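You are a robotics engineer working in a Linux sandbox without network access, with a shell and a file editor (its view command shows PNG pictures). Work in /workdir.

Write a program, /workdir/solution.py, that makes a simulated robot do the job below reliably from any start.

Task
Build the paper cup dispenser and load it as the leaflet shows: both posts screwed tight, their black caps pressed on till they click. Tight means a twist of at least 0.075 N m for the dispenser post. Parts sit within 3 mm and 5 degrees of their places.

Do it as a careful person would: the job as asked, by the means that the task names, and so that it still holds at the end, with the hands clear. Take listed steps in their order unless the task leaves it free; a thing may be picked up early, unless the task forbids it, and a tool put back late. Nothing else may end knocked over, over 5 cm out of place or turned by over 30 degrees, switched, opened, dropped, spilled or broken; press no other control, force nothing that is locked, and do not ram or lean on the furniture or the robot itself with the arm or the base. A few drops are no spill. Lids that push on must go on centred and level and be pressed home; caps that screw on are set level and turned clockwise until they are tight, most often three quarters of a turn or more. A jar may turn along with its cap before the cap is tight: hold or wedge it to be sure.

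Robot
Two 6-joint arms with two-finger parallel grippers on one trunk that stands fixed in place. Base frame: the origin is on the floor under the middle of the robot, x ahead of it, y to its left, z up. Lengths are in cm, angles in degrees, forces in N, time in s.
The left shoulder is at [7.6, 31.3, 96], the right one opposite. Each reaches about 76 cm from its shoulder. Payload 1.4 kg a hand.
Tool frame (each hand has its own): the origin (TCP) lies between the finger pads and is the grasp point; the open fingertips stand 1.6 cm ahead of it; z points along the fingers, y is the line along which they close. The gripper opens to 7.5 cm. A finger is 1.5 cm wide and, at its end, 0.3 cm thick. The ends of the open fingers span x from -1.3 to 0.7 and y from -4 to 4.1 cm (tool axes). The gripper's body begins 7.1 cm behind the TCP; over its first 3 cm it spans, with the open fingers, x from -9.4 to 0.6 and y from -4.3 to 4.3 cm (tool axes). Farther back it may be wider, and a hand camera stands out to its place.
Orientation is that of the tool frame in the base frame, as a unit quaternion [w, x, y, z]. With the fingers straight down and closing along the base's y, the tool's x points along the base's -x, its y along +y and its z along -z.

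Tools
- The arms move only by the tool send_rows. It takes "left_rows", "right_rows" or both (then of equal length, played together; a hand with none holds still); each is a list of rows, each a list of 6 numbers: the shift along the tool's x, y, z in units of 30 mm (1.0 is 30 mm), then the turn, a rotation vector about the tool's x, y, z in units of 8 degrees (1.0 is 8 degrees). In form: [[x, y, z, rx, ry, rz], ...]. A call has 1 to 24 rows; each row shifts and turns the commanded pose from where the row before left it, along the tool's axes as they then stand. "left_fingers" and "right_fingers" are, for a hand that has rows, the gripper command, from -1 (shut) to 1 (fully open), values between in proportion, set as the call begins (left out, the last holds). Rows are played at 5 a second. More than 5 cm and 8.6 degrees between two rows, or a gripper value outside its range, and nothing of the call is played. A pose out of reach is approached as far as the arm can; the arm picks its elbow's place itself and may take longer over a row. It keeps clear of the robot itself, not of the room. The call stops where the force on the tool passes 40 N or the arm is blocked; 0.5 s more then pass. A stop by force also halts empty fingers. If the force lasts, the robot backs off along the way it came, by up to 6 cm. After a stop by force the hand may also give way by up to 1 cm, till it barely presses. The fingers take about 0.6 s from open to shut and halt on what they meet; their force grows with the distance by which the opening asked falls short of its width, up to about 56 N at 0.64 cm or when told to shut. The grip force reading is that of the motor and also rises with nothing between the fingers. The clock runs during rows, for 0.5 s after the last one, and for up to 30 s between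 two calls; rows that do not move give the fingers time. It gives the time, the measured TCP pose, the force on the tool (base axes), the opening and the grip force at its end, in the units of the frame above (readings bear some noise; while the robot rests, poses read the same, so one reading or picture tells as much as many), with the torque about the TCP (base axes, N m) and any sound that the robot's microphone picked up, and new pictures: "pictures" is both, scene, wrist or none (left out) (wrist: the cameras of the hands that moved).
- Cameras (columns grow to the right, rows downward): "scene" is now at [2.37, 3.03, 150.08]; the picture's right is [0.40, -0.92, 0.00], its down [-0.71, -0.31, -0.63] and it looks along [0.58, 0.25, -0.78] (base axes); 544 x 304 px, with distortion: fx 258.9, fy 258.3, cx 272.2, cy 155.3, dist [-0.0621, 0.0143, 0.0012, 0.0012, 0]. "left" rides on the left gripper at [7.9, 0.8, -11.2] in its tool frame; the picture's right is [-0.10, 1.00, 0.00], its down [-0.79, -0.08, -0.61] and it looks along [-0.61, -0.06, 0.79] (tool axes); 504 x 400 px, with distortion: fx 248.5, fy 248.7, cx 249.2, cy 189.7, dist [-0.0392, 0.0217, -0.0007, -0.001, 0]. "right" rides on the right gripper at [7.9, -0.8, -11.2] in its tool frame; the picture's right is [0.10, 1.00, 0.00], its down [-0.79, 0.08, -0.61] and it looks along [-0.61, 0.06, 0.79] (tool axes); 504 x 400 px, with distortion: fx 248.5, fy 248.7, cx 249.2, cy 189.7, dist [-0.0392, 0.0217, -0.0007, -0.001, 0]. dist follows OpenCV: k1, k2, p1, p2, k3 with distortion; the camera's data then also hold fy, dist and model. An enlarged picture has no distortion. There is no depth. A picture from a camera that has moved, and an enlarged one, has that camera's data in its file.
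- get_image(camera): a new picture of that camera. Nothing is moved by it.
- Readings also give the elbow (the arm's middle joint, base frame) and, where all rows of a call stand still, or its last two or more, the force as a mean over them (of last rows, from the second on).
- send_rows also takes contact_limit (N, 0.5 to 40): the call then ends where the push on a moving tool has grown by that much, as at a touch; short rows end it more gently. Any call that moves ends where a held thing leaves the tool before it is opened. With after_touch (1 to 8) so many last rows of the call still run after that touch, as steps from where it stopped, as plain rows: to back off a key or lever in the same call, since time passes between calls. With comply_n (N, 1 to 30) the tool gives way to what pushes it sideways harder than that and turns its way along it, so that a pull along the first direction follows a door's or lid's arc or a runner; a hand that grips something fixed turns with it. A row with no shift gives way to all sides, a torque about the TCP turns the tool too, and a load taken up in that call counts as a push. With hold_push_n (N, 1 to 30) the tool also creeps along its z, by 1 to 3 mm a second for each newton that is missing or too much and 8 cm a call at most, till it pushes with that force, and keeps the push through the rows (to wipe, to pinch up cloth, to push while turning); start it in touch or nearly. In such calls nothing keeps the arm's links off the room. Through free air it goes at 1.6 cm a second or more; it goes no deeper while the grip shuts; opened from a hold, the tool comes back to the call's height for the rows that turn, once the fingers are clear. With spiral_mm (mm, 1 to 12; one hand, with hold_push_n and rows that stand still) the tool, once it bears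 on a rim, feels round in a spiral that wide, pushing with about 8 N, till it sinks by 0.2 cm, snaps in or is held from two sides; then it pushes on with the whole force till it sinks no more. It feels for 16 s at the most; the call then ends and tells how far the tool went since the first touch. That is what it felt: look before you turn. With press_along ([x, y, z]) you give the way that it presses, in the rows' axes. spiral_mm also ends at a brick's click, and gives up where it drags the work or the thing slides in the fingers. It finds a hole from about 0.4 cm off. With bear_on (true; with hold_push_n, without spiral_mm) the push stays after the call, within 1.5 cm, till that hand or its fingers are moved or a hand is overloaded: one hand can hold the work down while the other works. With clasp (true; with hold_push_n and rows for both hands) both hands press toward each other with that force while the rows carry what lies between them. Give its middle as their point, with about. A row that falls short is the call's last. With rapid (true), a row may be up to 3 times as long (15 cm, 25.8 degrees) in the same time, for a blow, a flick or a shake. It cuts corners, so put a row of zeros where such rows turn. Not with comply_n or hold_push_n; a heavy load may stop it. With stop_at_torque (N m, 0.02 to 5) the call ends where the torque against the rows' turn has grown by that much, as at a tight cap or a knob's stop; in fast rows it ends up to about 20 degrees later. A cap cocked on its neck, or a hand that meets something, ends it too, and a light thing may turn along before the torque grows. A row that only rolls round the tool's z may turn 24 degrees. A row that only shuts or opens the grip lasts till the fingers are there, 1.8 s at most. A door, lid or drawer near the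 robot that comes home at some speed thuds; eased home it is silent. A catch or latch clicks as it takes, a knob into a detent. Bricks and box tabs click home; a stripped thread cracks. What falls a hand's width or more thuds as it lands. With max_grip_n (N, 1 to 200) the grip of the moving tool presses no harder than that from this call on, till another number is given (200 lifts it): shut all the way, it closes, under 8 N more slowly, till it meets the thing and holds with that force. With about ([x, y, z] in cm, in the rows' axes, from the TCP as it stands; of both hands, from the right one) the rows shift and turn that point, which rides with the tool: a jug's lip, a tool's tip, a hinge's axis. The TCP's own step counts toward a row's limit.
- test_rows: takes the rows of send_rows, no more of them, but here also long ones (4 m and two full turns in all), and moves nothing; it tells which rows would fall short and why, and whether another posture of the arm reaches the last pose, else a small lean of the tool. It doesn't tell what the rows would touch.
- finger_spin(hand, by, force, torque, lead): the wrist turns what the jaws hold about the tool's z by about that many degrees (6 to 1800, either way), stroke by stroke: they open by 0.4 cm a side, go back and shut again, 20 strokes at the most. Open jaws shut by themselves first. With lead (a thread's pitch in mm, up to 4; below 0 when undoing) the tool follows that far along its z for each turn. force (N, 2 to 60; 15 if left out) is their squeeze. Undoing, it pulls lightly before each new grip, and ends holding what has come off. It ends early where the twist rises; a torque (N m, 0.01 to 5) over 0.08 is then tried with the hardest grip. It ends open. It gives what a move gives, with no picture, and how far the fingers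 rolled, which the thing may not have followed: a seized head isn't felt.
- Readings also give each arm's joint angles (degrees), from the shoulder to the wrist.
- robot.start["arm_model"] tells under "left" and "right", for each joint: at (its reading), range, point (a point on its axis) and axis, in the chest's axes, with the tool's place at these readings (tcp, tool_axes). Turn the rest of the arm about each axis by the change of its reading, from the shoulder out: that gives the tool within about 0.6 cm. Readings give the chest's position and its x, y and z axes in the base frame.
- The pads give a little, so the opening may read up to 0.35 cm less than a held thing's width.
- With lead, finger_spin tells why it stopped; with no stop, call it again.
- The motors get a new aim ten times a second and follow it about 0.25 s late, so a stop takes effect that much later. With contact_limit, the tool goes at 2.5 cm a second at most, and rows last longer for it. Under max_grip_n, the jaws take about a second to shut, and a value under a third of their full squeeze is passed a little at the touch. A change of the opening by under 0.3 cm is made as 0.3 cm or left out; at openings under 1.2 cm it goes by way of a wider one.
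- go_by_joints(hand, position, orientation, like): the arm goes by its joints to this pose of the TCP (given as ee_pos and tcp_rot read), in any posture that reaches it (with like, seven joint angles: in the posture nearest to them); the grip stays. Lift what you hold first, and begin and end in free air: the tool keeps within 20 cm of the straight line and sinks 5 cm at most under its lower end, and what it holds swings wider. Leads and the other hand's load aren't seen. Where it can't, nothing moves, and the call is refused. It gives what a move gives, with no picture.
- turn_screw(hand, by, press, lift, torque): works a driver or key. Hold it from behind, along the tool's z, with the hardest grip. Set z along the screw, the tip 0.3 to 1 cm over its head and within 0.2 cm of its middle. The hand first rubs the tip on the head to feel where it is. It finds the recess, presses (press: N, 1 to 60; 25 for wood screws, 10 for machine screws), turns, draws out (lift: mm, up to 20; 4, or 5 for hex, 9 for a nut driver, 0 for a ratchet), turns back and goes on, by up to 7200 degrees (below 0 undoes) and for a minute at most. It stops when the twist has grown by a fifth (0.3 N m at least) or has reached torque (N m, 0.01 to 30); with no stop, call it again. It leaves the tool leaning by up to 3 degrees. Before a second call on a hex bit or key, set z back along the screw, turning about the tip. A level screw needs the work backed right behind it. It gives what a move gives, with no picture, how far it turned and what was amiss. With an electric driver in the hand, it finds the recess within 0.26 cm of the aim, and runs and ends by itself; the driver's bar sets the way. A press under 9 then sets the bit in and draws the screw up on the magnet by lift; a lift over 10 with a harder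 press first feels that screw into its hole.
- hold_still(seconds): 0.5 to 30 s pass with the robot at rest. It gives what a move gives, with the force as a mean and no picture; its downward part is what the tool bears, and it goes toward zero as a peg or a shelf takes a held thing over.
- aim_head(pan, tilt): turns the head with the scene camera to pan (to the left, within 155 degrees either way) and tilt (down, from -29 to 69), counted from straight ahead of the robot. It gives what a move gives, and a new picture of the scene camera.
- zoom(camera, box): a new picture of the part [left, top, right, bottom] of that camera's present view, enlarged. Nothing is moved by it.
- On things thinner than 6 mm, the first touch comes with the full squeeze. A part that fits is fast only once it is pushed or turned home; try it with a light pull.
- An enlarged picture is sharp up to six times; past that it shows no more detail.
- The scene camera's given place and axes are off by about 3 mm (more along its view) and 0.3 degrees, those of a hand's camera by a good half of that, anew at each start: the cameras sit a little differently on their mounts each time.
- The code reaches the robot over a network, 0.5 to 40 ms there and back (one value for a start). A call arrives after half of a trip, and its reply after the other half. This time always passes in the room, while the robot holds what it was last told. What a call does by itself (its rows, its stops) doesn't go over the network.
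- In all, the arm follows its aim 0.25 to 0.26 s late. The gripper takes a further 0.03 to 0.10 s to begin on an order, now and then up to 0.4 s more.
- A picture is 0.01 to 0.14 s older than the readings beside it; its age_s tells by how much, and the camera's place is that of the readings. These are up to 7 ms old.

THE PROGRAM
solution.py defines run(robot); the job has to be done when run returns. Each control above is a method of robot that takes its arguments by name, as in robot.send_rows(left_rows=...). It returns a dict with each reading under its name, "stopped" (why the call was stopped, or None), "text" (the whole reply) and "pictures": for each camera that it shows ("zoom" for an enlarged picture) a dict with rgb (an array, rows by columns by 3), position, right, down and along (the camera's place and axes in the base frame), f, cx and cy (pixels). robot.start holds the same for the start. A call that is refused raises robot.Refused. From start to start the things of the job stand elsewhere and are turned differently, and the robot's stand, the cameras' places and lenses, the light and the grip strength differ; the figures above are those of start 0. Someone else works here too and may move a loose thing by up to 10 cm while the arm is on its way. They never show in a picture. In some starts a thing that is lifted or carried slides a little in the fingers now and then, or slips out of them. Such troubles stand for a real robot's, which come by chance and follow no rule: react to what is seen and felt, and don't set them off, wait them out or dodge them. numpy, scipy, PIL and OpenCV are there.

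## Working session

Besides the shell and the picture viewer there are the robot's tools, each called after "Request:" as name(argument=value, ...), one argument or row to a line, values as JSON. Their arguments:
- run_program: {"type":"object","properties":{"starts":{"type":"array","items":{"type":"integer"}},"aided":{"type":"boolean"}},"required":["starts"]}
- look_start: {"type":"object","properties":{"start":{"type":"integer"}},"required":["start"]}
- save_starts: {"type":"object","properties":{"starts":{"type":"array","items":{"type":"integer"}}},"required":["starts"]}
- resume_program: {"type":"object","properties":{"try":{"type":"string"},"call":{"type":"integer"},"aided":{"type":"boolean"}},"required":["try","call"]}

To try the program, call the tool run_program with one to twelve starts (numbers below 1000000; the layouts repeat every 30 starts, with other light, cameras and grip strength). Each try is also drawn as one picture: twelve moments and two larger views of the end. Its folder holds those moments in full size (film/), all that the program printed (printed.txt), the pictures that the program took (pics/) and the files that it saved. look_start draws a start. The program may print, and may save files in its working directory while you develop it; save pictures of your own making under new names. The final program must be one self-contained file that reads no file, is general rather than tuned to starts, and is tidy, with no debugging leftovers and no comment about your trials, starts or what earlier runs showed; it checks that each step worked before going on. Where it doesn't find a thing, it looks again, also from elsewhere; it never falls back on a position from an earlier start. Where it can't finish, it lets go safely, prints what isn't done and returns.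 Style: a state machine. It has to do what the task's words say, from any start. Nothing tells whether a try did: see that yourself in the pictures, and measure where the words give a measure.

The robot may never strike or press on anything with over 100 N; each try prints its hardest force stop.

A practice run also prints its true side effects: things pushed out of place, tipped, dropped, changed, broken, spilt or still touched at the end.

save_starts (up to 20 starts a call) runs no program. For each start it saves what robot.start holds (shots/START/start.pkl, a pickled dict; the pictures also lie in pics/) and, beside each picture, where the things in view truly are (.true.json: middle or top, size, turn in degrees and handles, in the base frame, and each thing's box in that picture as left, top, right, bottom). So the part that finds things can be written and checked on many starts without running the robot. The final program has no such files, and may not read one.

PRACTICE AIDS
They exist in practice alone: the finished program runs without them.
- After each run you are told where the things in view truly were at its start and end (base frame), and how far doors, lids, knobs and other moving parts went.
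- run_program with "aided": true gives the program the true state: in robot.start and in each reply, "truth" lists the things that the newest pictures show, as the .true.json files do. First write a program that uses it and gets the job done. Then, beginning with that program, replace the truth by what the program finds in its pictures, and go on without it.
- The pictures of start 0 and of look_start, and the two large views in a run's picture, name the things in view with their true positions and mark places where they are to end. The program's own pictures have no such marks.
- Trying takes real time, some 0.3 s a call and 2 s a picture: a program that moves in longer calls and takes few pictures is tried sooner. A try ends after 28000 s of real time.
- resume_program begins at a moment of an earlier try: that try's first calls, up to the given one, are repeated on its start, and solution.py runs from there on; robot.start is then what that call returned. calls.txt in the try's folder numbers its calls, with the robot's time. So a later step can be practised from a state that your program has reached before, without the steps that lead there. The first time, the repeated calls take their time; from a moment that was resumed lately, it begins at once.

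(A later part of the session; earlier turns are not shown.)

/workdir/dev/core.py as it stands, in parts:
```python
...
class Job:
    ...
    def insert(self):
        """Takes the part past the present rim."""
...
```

View /workdir/m.png

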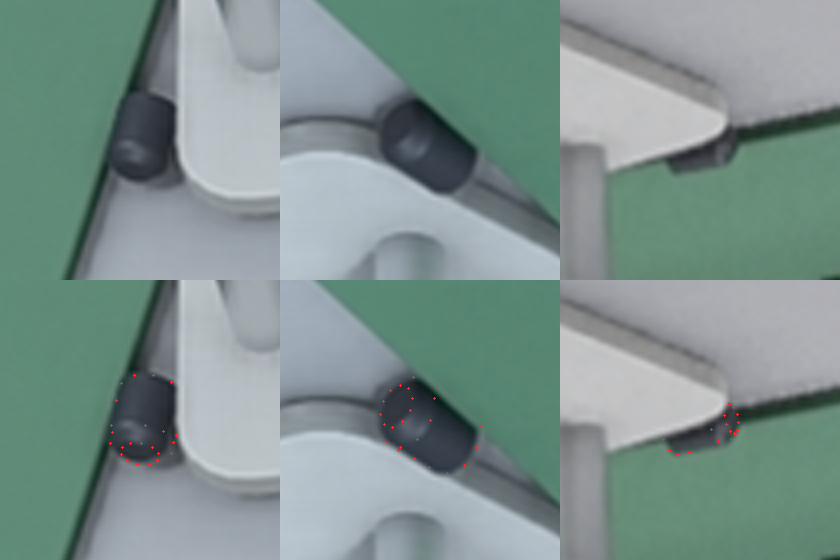

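```bash
cd /workdir; python -c "
import sys; sys.path.insert(0,'dev'); import lab"; (OMP_NUM_THREADS=1 timeout 570 python dev/plantest.py $(seq 0 2 29) >o1.txt 2>&1 &  OMP_NUM_THREADS=1 timeout 570 python dev/plantest.py $(seq 1 2 29) > o2.txt 2>&1; wait); sort -n o1.txt o2.txt | sed 's/pos:[lr]0\.[0-9]\/[-0-9]* //g'
```

```text
0 [55. 16.] blu:l2.0/-27 col:l1.1/-42 tub:l0.5/56 whi:l4.8/56 cap:l0.6/21 cap:l0.6/27 cup:r0.7/70 lid:l0.5/27 40s
1 [50.  6.] blu:l2.0/-27 col:r1.1/49 tub:l0.1/21 whi:r0.9/34 cap:l0.6/21 cap:l1.9/27 cup:r0.3/49 lid:l0.5/27 2s
2 [53. 13.] blu:l1.4/34 col:l1.1/-42 tub:l0.5/49 whi:r6.0/0>>(35,6,0) whi:l3.2/-21 cap:l2.5/77 cap:l0.6/27 cup:r0.5/63 lid:l0.6/34 5s
3 [50. -2.] blu:l1.1/34 col:l1.0/-42 tub:l0.5/49 whi:r2.4/34 cap:l0.6/27 cap:r1.9/63 cup:r0.2/42 lid:r0.5/27 3s
4 [50.  8.] blu:l1.9/-27 col:l1.1/-42 tub:l1.1/-42 whi:r2.4/34 cap:l0.6/21 cap:l0.6/27 cup:l0.2/42 lid:l0.6/34 2s
5 [44.  3.] blu:l1.3/21 col:l0.8/6 tub:l0.1/27 whi:r1.3/14 cap:l1.4/-14 cap:r0.6/21 cup:l1.3/56 lid:r0.5/27 2s
6 [41. 11.] blu:l0.7/6 col:l0.7/0 tub:l0.1/14 whi:r1.4/21 cap:l1.4/6 cap:l7.0/-84>>(35,0,90) cap:r2.1/70 cup:r0.2/42 lid:l0.3/14 10s
7 [48.  6.] blu:l2.1/-27 col:l1.2/-49 tub:l0.3/49 whi:r0.8/27 cap:l0.6/21 cap:l0.6/21 cup:l0.2/42 lid:r0.6/34 2s
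8 [53.  2.] blu:l0.8/27 col:l1.0/-42 tub:l1.8/-42 whi:r5.4/0>>(38,3,0) whi:l2.1/27 cap:l3.4/-49 cap:r3.5/-49 cup:r0.3/49 lid:r0.7/42 4s
9 [48. 13.] blu:l2.0/0 col:l0.8/6 tub:l0.3/42 whi:r0.9/34 cap:l4.0/-70 cap:l0.5/14 cup:r0.4/56 lid:l0.5/27 2s
10 [44.  4.] blu:l0.4/6 col:l0.7/6 tub:l0.2/42 whi:r4.8/0>>(30,3,0) whi:l1.9/14 cap:l0.7/6 cap:r3.4/77 cup:r0.2/34 lid:r0.5/27 6s
11 [48. 11.] blu:l0.8/14 col:l0.7/6 tub:l1.2/-42 whi:r5.4/0>>(33,9,0) whi:l2.1/21 cap:l0.4/14 cap:r2.0/63 cup:l0.2/42 lid:l0.5/27 6s
12 [52.  7.] blu:l2.0/-27 col:l1.2/-49 tub:l0.3/49 whi:r1.1/42 cap:l0.6/27 cap:l0.7/27 cup:r0.4/56 lid:l0.7/42 1s
13 [50.  3.] blu:l0.8/21 col:l1.0/-42 tub:l0.2/34 whi:r5.3/0>>(33,0,0) whi:l2.4/21 cap:l0.6/21 cap:r0.6/27 cup:r0.4/56 lid:l0.6/34 5s
14 [54.  4.] blu:l1.0/34 col:l1.0/-42 tub:l0.4/49 whi:r5.7/-6>>(41,0,0) whi:l2.3/34 cap:l0.6/27 cap:l0.8/42 cup:r0.4/56 lid:r0.7/42 4s
15 [52.  3.] blu:l1.5/42 col:l1.1/-42 tub:l0.6/56 whi:r1.4/42 cap:l0.6/27 cap:l0.7/34 cup:r0.4/56 lid:r0.7/42 2s
16 [51.  7.] blu:l1.0/27 col:l1.0/-42 tub:l0.9/63 whi:r5.6/0>>(34,0,0) whi:l2.6/27 cap:l3.5/-63 cap:r0.7/34 cup:r0.3/49 lid:l0.7/42 4s
17 [42.  3.] blu:l0.5/6 col:l0.7/6 tub:l0.1/27 whi:r1.3/21 cap:r0.6/27 cap:l0.6/21 cup:r0.2/34 lid:r0.4/21 2s
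18 [47. -6.] blu:l1.2/34 col:r1.0/42 tub:l2.1/-56 whi:r0.9/21 cap:r0.6/27 cap:l7.3/-70>>(40,5,90) cap:r2.5/77 cup:r0.3/49 lid:r0.4/21 8s
19 [54.  3.] blu:l1.5/42 col:l1.0/-42 tub:l0.6/49 whi:r6.2/0>>(40,0,0) whi:l2.9/42 cap:l0.6/27 **the cap is not to be seen cup:r0.4/56 lid:r0.7/42 7s
20 [50. 12.] blu:l2.2/27 col:l1.1/-14 tub:l0.3/34 whi:r0.8/34 cap:l0.6/21 cap:l0.6/21 cup:l0.3/49 lid:l0.5/27 2s
21 [45.  8.] blu:l0.7/14 col:l0.7/6 tub:l0.0/14 whi:r2.4/49 cap:l0.5/14 cap:l0.6/21 cup:r0.2/42 lid:l0.4/21 2s
22 [50.  2.] blu:l2.0/-27 col:l1.1/-42 tub:l0.1/27 whi:r0.9/27 cap:l1.1/27 cap:r0.6/27 cup:r0.3/49 lid:r0.6/34 2s
23 [42.  4.] blu:l1.1/21 col:l0.8/6 tub:l0.1/14 whi:r1.2/34 cap:l0.6/27 cap:l6.8/-84>>(35,-6,90) cap:r2.2/70 cup:r0.2/34 lid:r0.5/27 12s
24 [47. 13.] cup:l6.3/-98>>(39,2,90) blu:l1.0/14 col:l0.7/6 tub:l0.1/14 whi:r1.7/42 cap:l0.5/14 cap:l0.6/21 cup:r1.2/84 lid:l0.4/21 6s
25 [42. -1.] blu:l0.5/14 col:l0.7/6 tub:l0.1/27 whi:r1.5/-14 cap:l1.2/-14 cap:r0.6/14 cup:r0.1/27 lid:r0.4/21 2s
26 [44. 15.] blu:l0.7/6 col:l0.7/0 tub:l0.2/34 whi:l1.0/14 cap:l0.4/6 cap:l1.3/-14 cup:l0.2/34 lid:l0.3/14 1s
27 [51. -6.] blu:l1.2/42 col:l1.0/-42 tub:l0.6/56 whi:r2.6/49 cap:l0.7/34 cap:r0.6/21 cup:r0.2/42 lid:r0.5/27 2s
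28 [52.  4.] blu:l1.9/-27 **the collar is not to be seen tub:l0.1/27 whi:r1.2/42 cap:l0.6/27 cap:l0.7/34 cup:r0.3/49 lid:l0.6/34 1s
29 [50. 12.] blu:l1.2/27 col:l1.0/14 tub:l0.1/27 whi:l1.5/27 cap:l0.5/14 cap:l6.8/-91>>(37,5,90) cap:r2.1/70 cup:r1.1/84 lid:l0.4/21 7s
```

```bash
cd /workdir; ls; ls dev src; wc -l src/*.py; cat solution.py; cat dev/exp.py; ps aux | grep python | head
```

```text
dev
m.png
m0.png
m1.png
m2.png
o1.txt
o2.txt
pics
refs0.pkl
refs1.pkl
runs
shots
solution.py
src
start0
t.py
t2.py
t3.py
t4.py
t5.py
t6.py
t7.py
t8.py
t9.py
dev:
__pycache__
base.py
build.py
cal13.pkl
core.py
devjob.py
driver.py
droptest.py
ed.py
exp.py
lab.py
layouts.pkl
old_dims.py
plantest.py
posts.py
rec.py
replay.py
rp.py
set_cups.pkl
set_tube.pkl
skills.py
sum.py
sups.py
t.sh
t10.py
t11.py
t12.py
t13.py
t14.py
t15.py
t16.py
tr.py
tubeset.py
view.py
wrist.py
wrists.pkl

src:
00_head.py
10_geometry.py
20_shapes.py
25_parts.py
30_fit.py
35_scan.py
40_kinematics.py
45_arm.py
50_planner.py
60_bench.py
70_job.py
    15 src/00_head.py
   116 src/10_geometry.py
   226 src/20_shapes.py
   146 src/25_parts.py
   238 src/30_fit.py
   225 src/35_scan.py
   122 src/40_kinematics.py
   339 src/45_arm.py
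   263 src/50_planner.py
   187 src/60_bench.py
   515 src/70_job.py
  2392 total
import sys; sys.path.insert(0,'/workdir/dev')
from exp import go
def run(robot): go(robot)
from devjob import *
def go(robot): drive(robot,until=lambda j:j.setbacks>3)
agent     9293  0.0  0.0   4320  2644 ?        S    08:36   0:00 grep python
```

```bash
cd /workdir; cat src/00_head.py src/10_geometry.py src/20_shapes.py src/25_parts.py
```

```text
"""Builds and loads the paper cup dispenser."""
import collections
import contextlib
import functools
import itertools
import math

import cv2
import numpy as np
from numpy.linalg import norm
from scipy import ndimage
from scipy.sparse.csgraph import dijkstra
from scipy.spatial import ConvexHull
from scipy.spatial.distance import cdist
from scipy.spatial.transform import Rotation
# ---------------------------------------------------------------- geometry
# Lengths are in cm and angles in degrees. A pose is a 4x4 matrix.


def vec(*values):
    return np.array(values, float)


def unit(v):
    return np.asarray(v, float) / max(norm(v), 1e-9)


def turn(rotvec):
    """Rotation matrix of a rotation vector."""
    return cv2.Rodrigues(np.radians(np.asarray(rotvec, float)))[0]


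def rotvec(matrix):
    return Rotation.from_matrix(matrix).as_rotvec(degrees=True)


def turn_x(angle):
    return turn((angle, 0, 0))


def turn_y(angle):
    return turn((0, angle, 0))


def turn_z(angle):
    return turn((0, 0, angle))


def swing(a, b):
    """The shortest rotation that takes direction a to direction b."""
    axis = np.cross(unit(a), unit(b))
    if norm(axis) < 1e-7:
        axis = np.cross(a, (0.6, 0.8, 0.0))
    return turn(unit(axis) * angle_between(a, b))


def angle_between(a, b):
    return math.degrees(math.acos(np.clip(unit(a) @ unit(b), -1, 1)))


def azimuth(v):
    return math.degrees(math.atan2(v[1], v[0]))


def heading(angle):
    return vec(math.cos(math.radians(angle)), math.sin(math.radians(angle)), 0)


def wrap(angle, period=360):
    return (angle + period / 2) % period - period / 2


def pose(position=(0, 0, 0), rotation=None):
    out = np.eye(4)
    out[:3, 3] = position
    if rotation is not None:
        out[:3, :3] = rotation
    return out


def inverse(p):
    return pose(-p[:3, :3].T @ p[:3, 3], p[:3, :3].T)


def apply(p, points):
    return np.asarray(points, float) @ p[:3, :3].T + p[:3, 3]


def shifted(p, offset):
    return pose(p[:3, 3] + offset, p[:3, :3])


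def raised(p, height):
    return shifted(p, vec(0, 0, height))


def twist(step):
    """Pose of a small step: shift, then rotation vector."""
    return pose(step[:3], turn(step[3:]))


def untwist(p):
    return np.r_[p[:3, 3], rotvec(p[:3, :3])]


def blend(a, b, share):
    delta = rotvec(a[:3, :3].T @ b[:3, :3])
    return pose(a[:3, 3] + share * (b[:3, 3] - a[:3, 3]), a[:3, :3] @ turn(share * delta))


def gap(a, b):
    """Distance and angle between two poses."""
    return norm(a[:3, 3] - b[:3, 3]), norm(rotvec(a[:3, :3].T @ b[:3, :3]))


def differ(a, b, distance, angle):
    return (np.array(gap(a, b)) > (distance, angle)).any()


def lean(p):
    """How far a pose's z axis is from upright."""
    return angle_between(p[:3, 2], UP)


UP = vec(0, 0, 1)
FINGERS_DOWN = np.diag([-1.0, 1.0, -1.0])


def tool_pose(position, bearing=0.0, tilt=0.0, bank=0.0):
    """Fingers down, the camera on the side opposite to bearing, tips tilted toward bearing."""
    return pose(position, turn_z(bearing) @ turn_y(-tilt) @ turn_x(bank) @ FINGERS_DOWN)
# ---------------------------------------------------------------- shapes
# A shape is a list of solids. Each solid tells how far points are from it and which edges
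# it shows to an eye.

CELL = 0.025


def distance_grid(outlines, holes=(), border=1.5):
    """Signed distance to a plane figure on a grid, and the grid's origin."""
    low = np.vstack(outlines).min(0) - border
    size = ((np.vstack(outlines).max(0) + border - low) / CELL).astype(int) + 1
    mask = np.zeros(size[::-1], np.uint8)
    for figures, value in ((outlines, 1), (holes, 0)):
        for figure in figures:
            cv2.fillPoly(mask, [np.round((figure - low) / CELL * 16).astype(np.int32)], value, shift=4)
    grid = ndimage.distance_transform_edt(1 - mask) - ndimage.distance_transform_edt(mask)
    return (grid * CELL).astype(np.float32), low


def grid_distance(grid, low, a, b):
    column, row = (a - low[0]) / CELL + 0.5, (b - low[1]) / CELL + 0.5
    c, r = np.clip(column, 0, grid.shape[1] - 1), np.clip(row, 0, grid.shape[0] - 1)
    return grid[r.astype(int), c.astype(int)] + np.hypot(column - c, row - r) * CELL


def circle(x, y, radius, start=0.0, end=360.0, count=48):
    a = np.radians(np.linspace(start, end, count, endpoint=end - start < 360))
    return np.c_[x + radius * np.cos(a), y + radius * np.sin(a)]


def along_outline(outline, z, spacing):
    """Evenly spaced points and tangents on a closed outline."""
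    closed = np.vstack([outline, outline[:1]])
    sides = np.diff(closed, axis=0)
    length = np.r_[0, np.cumsum(norm(sides, axis=1))]
    count = max(8, int(length[-1] / spacing))
    s = (np.arange(count) + 0.5) * length[-1] / count
    points = np.c_[np.interp(s, length, closed[:, 0]), np.interp(s, length, closed[:, 1]), np.full(count, z)]
    return points, np.c_[sides[np.searchsorted(length, s) - 1], np.zeros(count)]


class Lathe:
    """A solid of revolution. The profile lists (radius, z); edges are those of its corners that show."""
    clear = False

    def __init__(self, profile, edges=None, at=(0.0, 0.0)):
        self.profile, self.at = np.array(profile, float), vec(*at, 0)
        self.rings = self.profile if edges is None else self.profile[list(edges)]
        self.rings = self.rings[self.rings[:, 0] > 0]
        self.grid, self.origin = distance_grid([self.profile, self.profile * (-1, 1)])
        radius = self.profile[:, 0].max()
        self.low = self.at + (-radius, -radius, self.profile[:, 1].min())
        self.high = self.at + (radius, radius, self.profile[:, 1].max())
        self.corners = np.vstack([np.c_[circle(*at, r, count=24), np.full(24, z)] for r, z in self.profile])

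    def distance(self, p):
        radius = np.hypot(p[..., 0] - self.at[0], p[..., 1] - self.at[1])
        return grid_distance(self.grid, self.origin, radius, p[..., 2])

    def edges(self, eye, spacing):
        for radius, z in self.rings:
            a = np.linspace(0, 2 * np.pi, max(10, int(2 * np.pi * radius / spacing)), endpoint=False)
            yield (self.at + np.c_[radius * np.cos(a), radius * np.sin(a), np.full(len(a), z)],
                   np.c_[-np.sin(a), np.cos(a), np.zeros(len(a))])
        eye = eye - self.at
        for (r0, z0), (r1, z1) in zip(self.profile, self.profile[1:]):
            if z1 - z0 < 0.3 or min(r0, r1) <= 0:
                continue
            cosine = (r0 + (r1 - r0) / (z1 - z0) * (eye[2] - z0)) / max(norm(eye[:2]), 1e-6)
            if abs(cosine) >= 1:
                continue
            count = max(2, int((z1 - z0) / spacing))
            share = (np.arange(count)[:, None] + 0.5) / count
            for sign in (-1, 1):
                out = heading(azimuth(eye) + sign * math.degrees(math.acos(cosine)))
                line = (r1 - r0) * out + (z1 - z0) * UP
                yield self.at + r0 * out + z0 * UP + share * line, np.tile(line, (count, 1))


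class Glass(Lathe):
    """A clear tube. Only those edges show that have both their faces to one side, and they all run with that side alike."""
    clear = True

    def edges(self, eye, spacing):
        for points, tangents in super().edges(eye, spacing):
            outward, normals = points * (1, 1, 0), np.cross(tangents, eye - points)
            to_wall = np.sign(self.profile.mean(0) - np.c_[norm(outward, axis=1), points[:, 2]])
            side = np.sign((normals * outward).sum(1)) * to_wall[:, 0] + np.sign(normals[:, 2]) * to_wall[:, 1]
            yield points[side != 0], (tangents * side[:, None])[side != 0]


class Slab:
    """A flat figure with holes, between two heights."""
    clear = False

    def __init__(self, outline, holes, bottom, top):
        self.outlines, self.bottom, self.top = [outline] + list(holes), bottom, top
        self.grid, self.origin = distance_grid([outline], holes)
        self.low, self.high = np.r_[outline.min(0), bottom], np.r_[outline.max(0), top]
        self.corners = np.vstack([np.c_[outline, np.full(len(outline), z)] for z in (bottom, top)])

    def distance(self, p):
        flat = grid_distance(self.grid, self.origin, p[..., 0], p[..., 1])
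        upright = np.maximum(self.bottom - p[..., 2], p[..., 2] - self.top)
        return np.where((flat > 0) & (upright > 0), np.hypot(flat, upright), np.maximum(flat, upright))

    def edges(self, eye, spacing):
        for outline in self.outlines:
            for z in (self.bottom, self.top):
                yield along_outline(outline, z, spacing)


class Hull:
    """The convex hull of some points. It hides things and is in the way, but has no edges to fit."""
    clear = False

    def __init__(self, corners):
        self.corners = np.array(corners, float)
        self.planes = np.unique(ConvexHull(self.corners).equations.round(5), axis=0)
        self.low, self.high = self.corners.min(0), self.corners.max(0)

    def distance(self, p):
        return (p @ self.planes[:, :3].T + self.planes[:, 3]).max(-1)

    def edges(self, eye, spacing):
        return ()


class Balls:
    """Some spheres, given as rows of x, y, z and radius."""
    clear = False

    def __init__(self, balls):
        self.balls = balls
        self.low, self.high = (balls[:, :3] - balls[:, 3:]).min(0), (balls[:, :3] + balls[:, 3:]).max(0)

    def distance(self, p):
        batches = np.array_split(p.reshape(-1, 3), 1 + p.size // 6000)
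        return np.concatenate([(cdist(batch, self.balls[:, :3]) - self.balls[:, 3]).min(1) for batch in batches]).reshape(p.shape[:-1])


def box(x, y, z):
    return Hull(list(itertools.product(x, y, z)))


def rounded_rectangle(length, width, radius):
    x, y = length / 2 - radius, width / 2 - radius
    corners = ((x, y, 0), (-x, y, 90), (-x, -y, 180), (x, -y, 270))
    return np.vstack([circle(cx, cy, radius, a, a + 90, 9) for cx, cy, a in corners])


def blocked(points, eye, solid, margin):
    """Which points the solid hides from the eye; all in the solid's own frame."""
    ray = eye - points
    length = norm(ray, axis=1)
    ray = ray / length[:, None]
    pad = max(margin, 0)
    safe = np.where(np.abs(ray) < 1e-6, 1e-6, ray)
    a, b = (solid.low - pad - points) / safe, (solid.high + pad - points) / safe
    enter = np.maximum(np.minimum(a, b).max(1), 0.03)
    leave = np.minimum(np.maximum(a, b).min(1), length)
    hit = np.flatnonzero(leave > enter)
    out = np.zeros(len(points), bool)
    if len(hit):
        t = enter[hit, None] + (leave - enter)[hit, None] * np.linspace(0.01, 1, 28) ** 1.5
        out[hit] = (solid.distance(points[hit, None] + t[..., None] * ray[hit, None]) < margin).any(1)
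    return out


class Body:
    """Something with a pose in its parent's frame, and perhaps a shape."""

    def __init__(self, name, local, shape=(), parent=None):
        self.name, self.local, self.shape, self.parent = name, local, shape, parent

    @property
    def pose(self):
        return self.local if self.parent is None else self.parent.pose @ self.local

    @property
    def position(self):
        return self.pose[:3, 3]

    def put(self, world, parent=None):
        self.parent = parent
        self.local = world.copy() if parent is None else inverse(parent.pose) @ world

    def basis(self):
        """The steps of the body that its terms in the filter stand for."""
        return np.eye(6)

    def correct(self, change):
        self.local = self.local @ twist(change)

    def corners(self, heights=None):
        """The corners of the box round the body, or round its stretch between two heights."""
        ranges = np.c_[np.min([s.low for s in self.shape], 0), np.max([s.high for s in self.shape], 0)]
        return apply(self.pose, list(itertools.product(ranges[0], ranges[1], heights or ranges[2])))

    def rides_on(self, other):
        return self is other or (self.parent is not None and self.parent.rides_on(other))

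    def distance(self, points):
        local = apply(inverse(self.pose), points)
        return np.min([solid.distance(local) for solid in self.shape], axis=0)

    def hides(self, points, eye, margin):
        back = inverse(self.pose)
        points, eye = apply(back, points), apply(back, eye)
        out = np.zeros(len(points), bool)
        for solid in self.shape:
            if not solid.clear:
                out |= blocked(points, eye, solid, margin)
        return out


def skin_and_core(shape):
    """Points spread over a shape's surface, and a few spread over its inside."""
    low, high = np.min([s.low for s in shape], 0), np.max([s.high for s in shape], 0)
    lines = [np.linspace(a, b, int((b - a) / 0.15) + 2) for a, b in zip(low, high)]
    grid = np.stack(np.meshgrid(*lines), -1).reshape(-1, 3)
    depth = np.min([solid.distance(grid) for solid in shape], 0)
    skin, core = grid[np.abs(depth) < 0.07], grid[depth < max(0.5 * depth.min(), -0.3)]
    skin = skin[np.argsort(-norm(skin - (low + high) / 2, axis=1))]
    skin = skin[np.unique(np.floor(skin / 0.9), axis=0, return_index=True)[1]]
    return skin, np.random.default_rng(0).choice(core, 48)
# ---------------------------------------------------------------- the parts
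# Each part has its origin in the middle of its underside as the leaflet has it, and z up.

TABLE = 73.0
POST_SPAN = 5.2
PAD, FINGERTIP, NAIL = vec(0, 0, 0), vec(0.15, 0, 0.9), vec(0.15, 0, 1.2)  # the points of the tool that take long, short and low things

Grasp = collections.namedtuple('Grasp', 'tool width opening cost')

# Heights of a part's origin over the foot's on its way down: where it meets each rim that may hold it up, where it
# is past all of them and can't fall off, the highest at which the hand may let go, and where it ends.
Fitting = collections.namedtuple('Fitting', 'rims caught released seat')
Rim = collections.namedtuple('Rim', 'height slack level', defaults=(0.04, 0))  # the level of the part that meets it

# Colours as logarithms of brightness, green over red and blue over green, against the table's: mean and spread.
GREEN = ((-0.5, 0.44, -0.28), (0.5, 0.1, 0.08))
CREAM = ((0.25, -0.017, -0.04), (0.35, 0.02, 0.018))
PAPER = ((0.2, -0.015, -0.015), (0.3, 0.03, 0.03))
WHITE = ((0.25, 0.01, 0.0), (0.2, 0.035, 0.03))
CHALK = ((-0.1, 0.05, 0.02), (0.35, 0.025, 0.035))
BLUE = ((-0.8, 0.42, 0.7), (0.5, 0.15, 0.25))
GREY = ((-0.6, 0.08, 0.03), (0.35, 0.08, 0.07))
BLACK = ((-1.35, 0.05, 0.06), (0.5, 0.09, 0.08))
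SHADED_BLACK = ((-2.3, 0.05, 0.04), (0.5, 0.12, 0.12))
STEEL = ((-0.4, 0.1, -0.04), (0.35, 0.12, 0.09))
GLASS = ((-0.2, 0.11, 0.0), (0.35, 0.04, 0.04))
GLASS_ON_GREEN = ((-0.4, 0.3, -0.13), (0.3, 0.07, 0.05))


def grasps(places, tilts, width, opening, point):
    """Grasps at some places on a part, each given as a position, a bearing and a cost."""
    return [Grasp(tool_pose(place, bearing, tilt) @ pose(-point), width, opening, cost + (tilt / 90) ** 2)
            for place, bearing, cost in places for tilt in tilts]


def round_grasps(costs, width, opening, point=PAD, widest=98):
    """Grasps across a round part, given as costs by height, at all tilts up to the widest."""
    return grasps([((0, 0, z), 0, cost) for z, cost in costs.items()], np.arange(-widest, widest + 1, 7), width, opening, point)


def wall_grasps(radius, z, angles, width, cost):
    """Pinches of a ring's wall, with one finger inside it."""
    places = [(radius * heading(angle) + z * UP, angle + side, cost) for angle in angles for side in (-90, 90)]
    return grasps(places, np.arange(-14, 57, 7), width, width + 1.8, FINGERTIP)


def plate_grasps(bore):
    """Grasps by an ear or by the ring: deep ones for a plate on its supports, shallow ones for one that lies flat."""
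    out = []
    for z, cost in ((0.4, 0), (1.08, 1)):
        out += grasps([((-5, 0, z), 0, cost), ((5.2, 0, z), 0, cost + 0.3)], np.arange(-28, 57, 7), 2.6, 4.6, FINGERTIP)
        out += wall_grasps((bore + 3.6) / 2, z, (70, 90, 110), 3.6 - bore, cost + 0.8)
    return out


def ring_plate(bore, hole):
    ear, ring = 1.3, 3.6
    neck = math.degrees(math.asin(ear / ring))
    half = np.vstack([circle(POST_SPAN, 0, ear, -90, 90, 17), circle(0, 0, ring, neck, 180 - neck, 33)])
    holes = [circle(0, 0, bore, count=72), circle(POST_SPAN, 0, hole), circle(-POST_SPAN, 0, hole)]
    return [Slab(np.vstack([half, -half]), holes, 0, 0.8)]


def stud(x):
    return Lathe([(0, 1.2), (0.3, 1.2), (0.3, 2.22), (0, 2.3)], at=(x, 0))


class Kind:
    """A kind of thing: its shape and colours, the tilts and heights at which it can rest, how it is held and how it is fitted."""

    def __init__(self, name, shape, colours, tilts=(0,), lifts=(0,), count=1, flips=False, holds=(), grip=0, fitting=None):
        self.name, self.shape, self.colours, self.tilts, self.count = name, shape, colours, tilts, count
        self.grasps, self.grip, self.fitting = holds, grip, fitting
        self.round = isinstance(shape[0], Lathe)
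        self.height = max(solid.high[2] for solid in shape)
        self.size = norm(shape[0].high - shape[0].low)
        self.step = np.clip(self.size / 30, 0.25, 1.2)  # of the grid on which it is sought
        self.turns = [pose(rotation=turn_z(angle)) for angle in range(0, 360, 10 if self.round else 180)]
        self.sides = [pose()] + ([self.flip] if flips else [])
        self.skin, self.core = skin_and_core(shape)
        self.rests = [raised(self.rest(tilt), lift) for tilt in tilts for lift in lifts]

    @property
    def flip(self):
        return pose((0, 0, self.height), turn_x(180))

    def rest(self, tilt):
        """The pose at which it rests, at some tilt, with its middle over the origin."""
        tilted = pose(rotation=turn_x(tilt)) @ pose((0, 0, -self.height / 2))
        return raised(tilted, -min(apply(tilted, solid.corners)[:, 2].min() for solid in self.shape))

    def yaws(self, rest, step):
        """Turns about the upright that make a rest look different, so far apart that its ends move by a step."""
        level = abs(rest[2, 2]) > 0.99
        span = 180 if level or (abs(rest[2, 2]) < 0.01 and len(self.sides) > 1) else 360
        return [0] if level and self.round else np.linspace(0, span, int(math.radians(span) * self.size / step), endpoint=False)


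LEAFLET = Kind('leaflet', [Slab(rounded_rectangle(42, 30.4, 0.1), [], 0, 0.3)], [PAPER], tilts=(60,))
BOARD = Kind('board', [Slab(rounded_rectangle(22, 27, 0.2), [], 0, 0.8)], [GREEN], count=2)
FOOT = Kind('foot', [Slab(rounded_rectangle(15.2, 9.6, 2), [], 0, 1.2), stud(POST_SPAN), stud(-POST_SPAN)], [CREAM])
POST = Kind('post', [Lathe([(0, 0), (0.9, 0), (0.9, 7.2), (0.6, 7.2), (0.6, 16.4), (0.4, 16.4), (0.4, 18.6), (0, 18.6)])],
            [STEEL, GLASS_ON_GREEN, GREEN], tilts=(0, 90), count=2,
            holds=round_grasps({8.6: 0.1, 10.4: 0, 12.2: 0, 13.7: 0.2, 15.2: 0.4}, 1.2, 3.6)
            + round_grasps({8.6: 2, 12.2: 2}, 1.2, 3.6, NAIL, 140), grip=35,
            fitting=Fitting([Rim(2.3)], 1.9, 1.6, 1.2))
BLUE_PLATE = Kind('blue plate', ring_plate(2.65, 0.65), [BLUE], lifts=(0, 0.8), flips=True,
                  holds=plate_grasps(2.65), grip=60, fitting=Fitting([Rim(19.8, 0.08), Rim(17.6)], 17.0, 13.0, 8.4))
COLLAR = Kind('collar', [Lathe([(2.3, 0), (2.55, 0), (2.55, 0.8), (3.05, 0.8), (3.05, 2.2), (2.8, 2.2), (2.8, 1.2), (2.3, 1.2)])],
              [GREY], tilts=(0, 180),
              holds=round_grasps({1.9: 0}, 6.1, 7.5, FINGERTIP) + wall_grasps(2.9, 2.28, [90], 0.3, 0.5), grip=20,
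              fitting=Fitting([Rim(9.2)], 8.8, 8.4, 8.4))
TUBE = Kind('tube', [Glass([(2.52, 0), (2.75, 0), (2.75, 10), (2.52, 10)])],
            [GLASS, GLASS_ON_GREEN], tilts=(0, 74, 90), flips=True,
            holds=round_grasps({5.5: 0.2, 7.0: 0, 8.2: 0, 9.0: 0.3}, 5.5, 7.5), grip=20, fitting=Fitting([Rim(10.6)], 10.1, 9.6, 9.6))
WHITE_PLATE = Kind('white plate', ring_plate(2.82, 0.45), [WHITE], lifts=(0, 0.8), flips=True,
                   holds=plate_grasps(2.82), grip=60, fitting=Fitting([Rim(19.8)], 18.6, 17.6, 17.6))
CAP = Kind('cap', [Lathe([(0.42, 0), (0.85, 0), (0.85, 1.64), (0.5, 2), (0, 2), (0, 1.4), (0.42, 1.4)], edges=(0, 1, 2, 3))],
           [BLACK, SHADED_BLACK], tilts=(0, 90, 180), count=2,
           holds=round_grasps({1.35: 0}, 1.7, 3.7, FINGERTIP) + round_grasps({1.0: 0.5}, 1.7, 3.7, NAIL, 154), grip=60,
           fitting=Fitting([Rim(19.8)], 19.2, 18.55, 18.4))
CUPS = Kind('cups', [Lathe([(0, 0), (1.65, 0), (2.25, 4.3), (2.42, 4.3), (2.42, 11.2), (2.2, 11.2), (1.6, 7), (0, 7)], edges=(1, 3, 4, 5))],
            [CHALK], tilts=(0, 72, 90, 180),
            holds=round_grasps({7.0: 0.6, 8.6: 0.3, 10.0: 0}, 4.84, 7.2) + round_grasps({5.6: 1}, 4.84, 7.2, widest=154), grip=12,
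            fitting=Fitting([Rim(19.6, 0.2), Rim(15.3, 0.06, 4.3)], 14.6, 14.0, 5.4))
LID = Kind('lid', [Lathe([(0, 0), (2.48, 0), (2.48, 0.7), (2.75, 0.7), (2.75, 1), (0.68, 1.3), (0.68, 1.8), (0.85, 1.8), (0.85, 2.8), (0, 2.8)],
                         edges=(1, 3, 4, 7, 8))],
           [BLUE], tilts=(0, 136, 180),
           holds=round_grasps({2.4: 0}, 1.7, 3.7, FINGERTIP), grip=60, fitting=Fitting([Rim(19.6)], 19.3, 19.05, 18.9))
KINDS = [LEAFLET, BOARD, FOOT, BLUE_PLATE, LID, WHITE_PLATE, CUPS, COLLAR, CAP, TUBE, POST]  # the plainest to see first


class Part(Body):
    """A thing of some kind. Its parent is None on the table, else the hand or the foot that carries it."""

    def __init__(self, kind, local):
        super().__init__(kind.name, local, kind.shape)
        self.kind, self.located, self.score = kind, False, 0

    @property
    def middle(self):
        return apply(self.pose, (0, 0, self.kind.height / 2))

    @property
    def bottom(self):
        return apply(self.pose, self.shape[0].corners)[:, 2].min()
```

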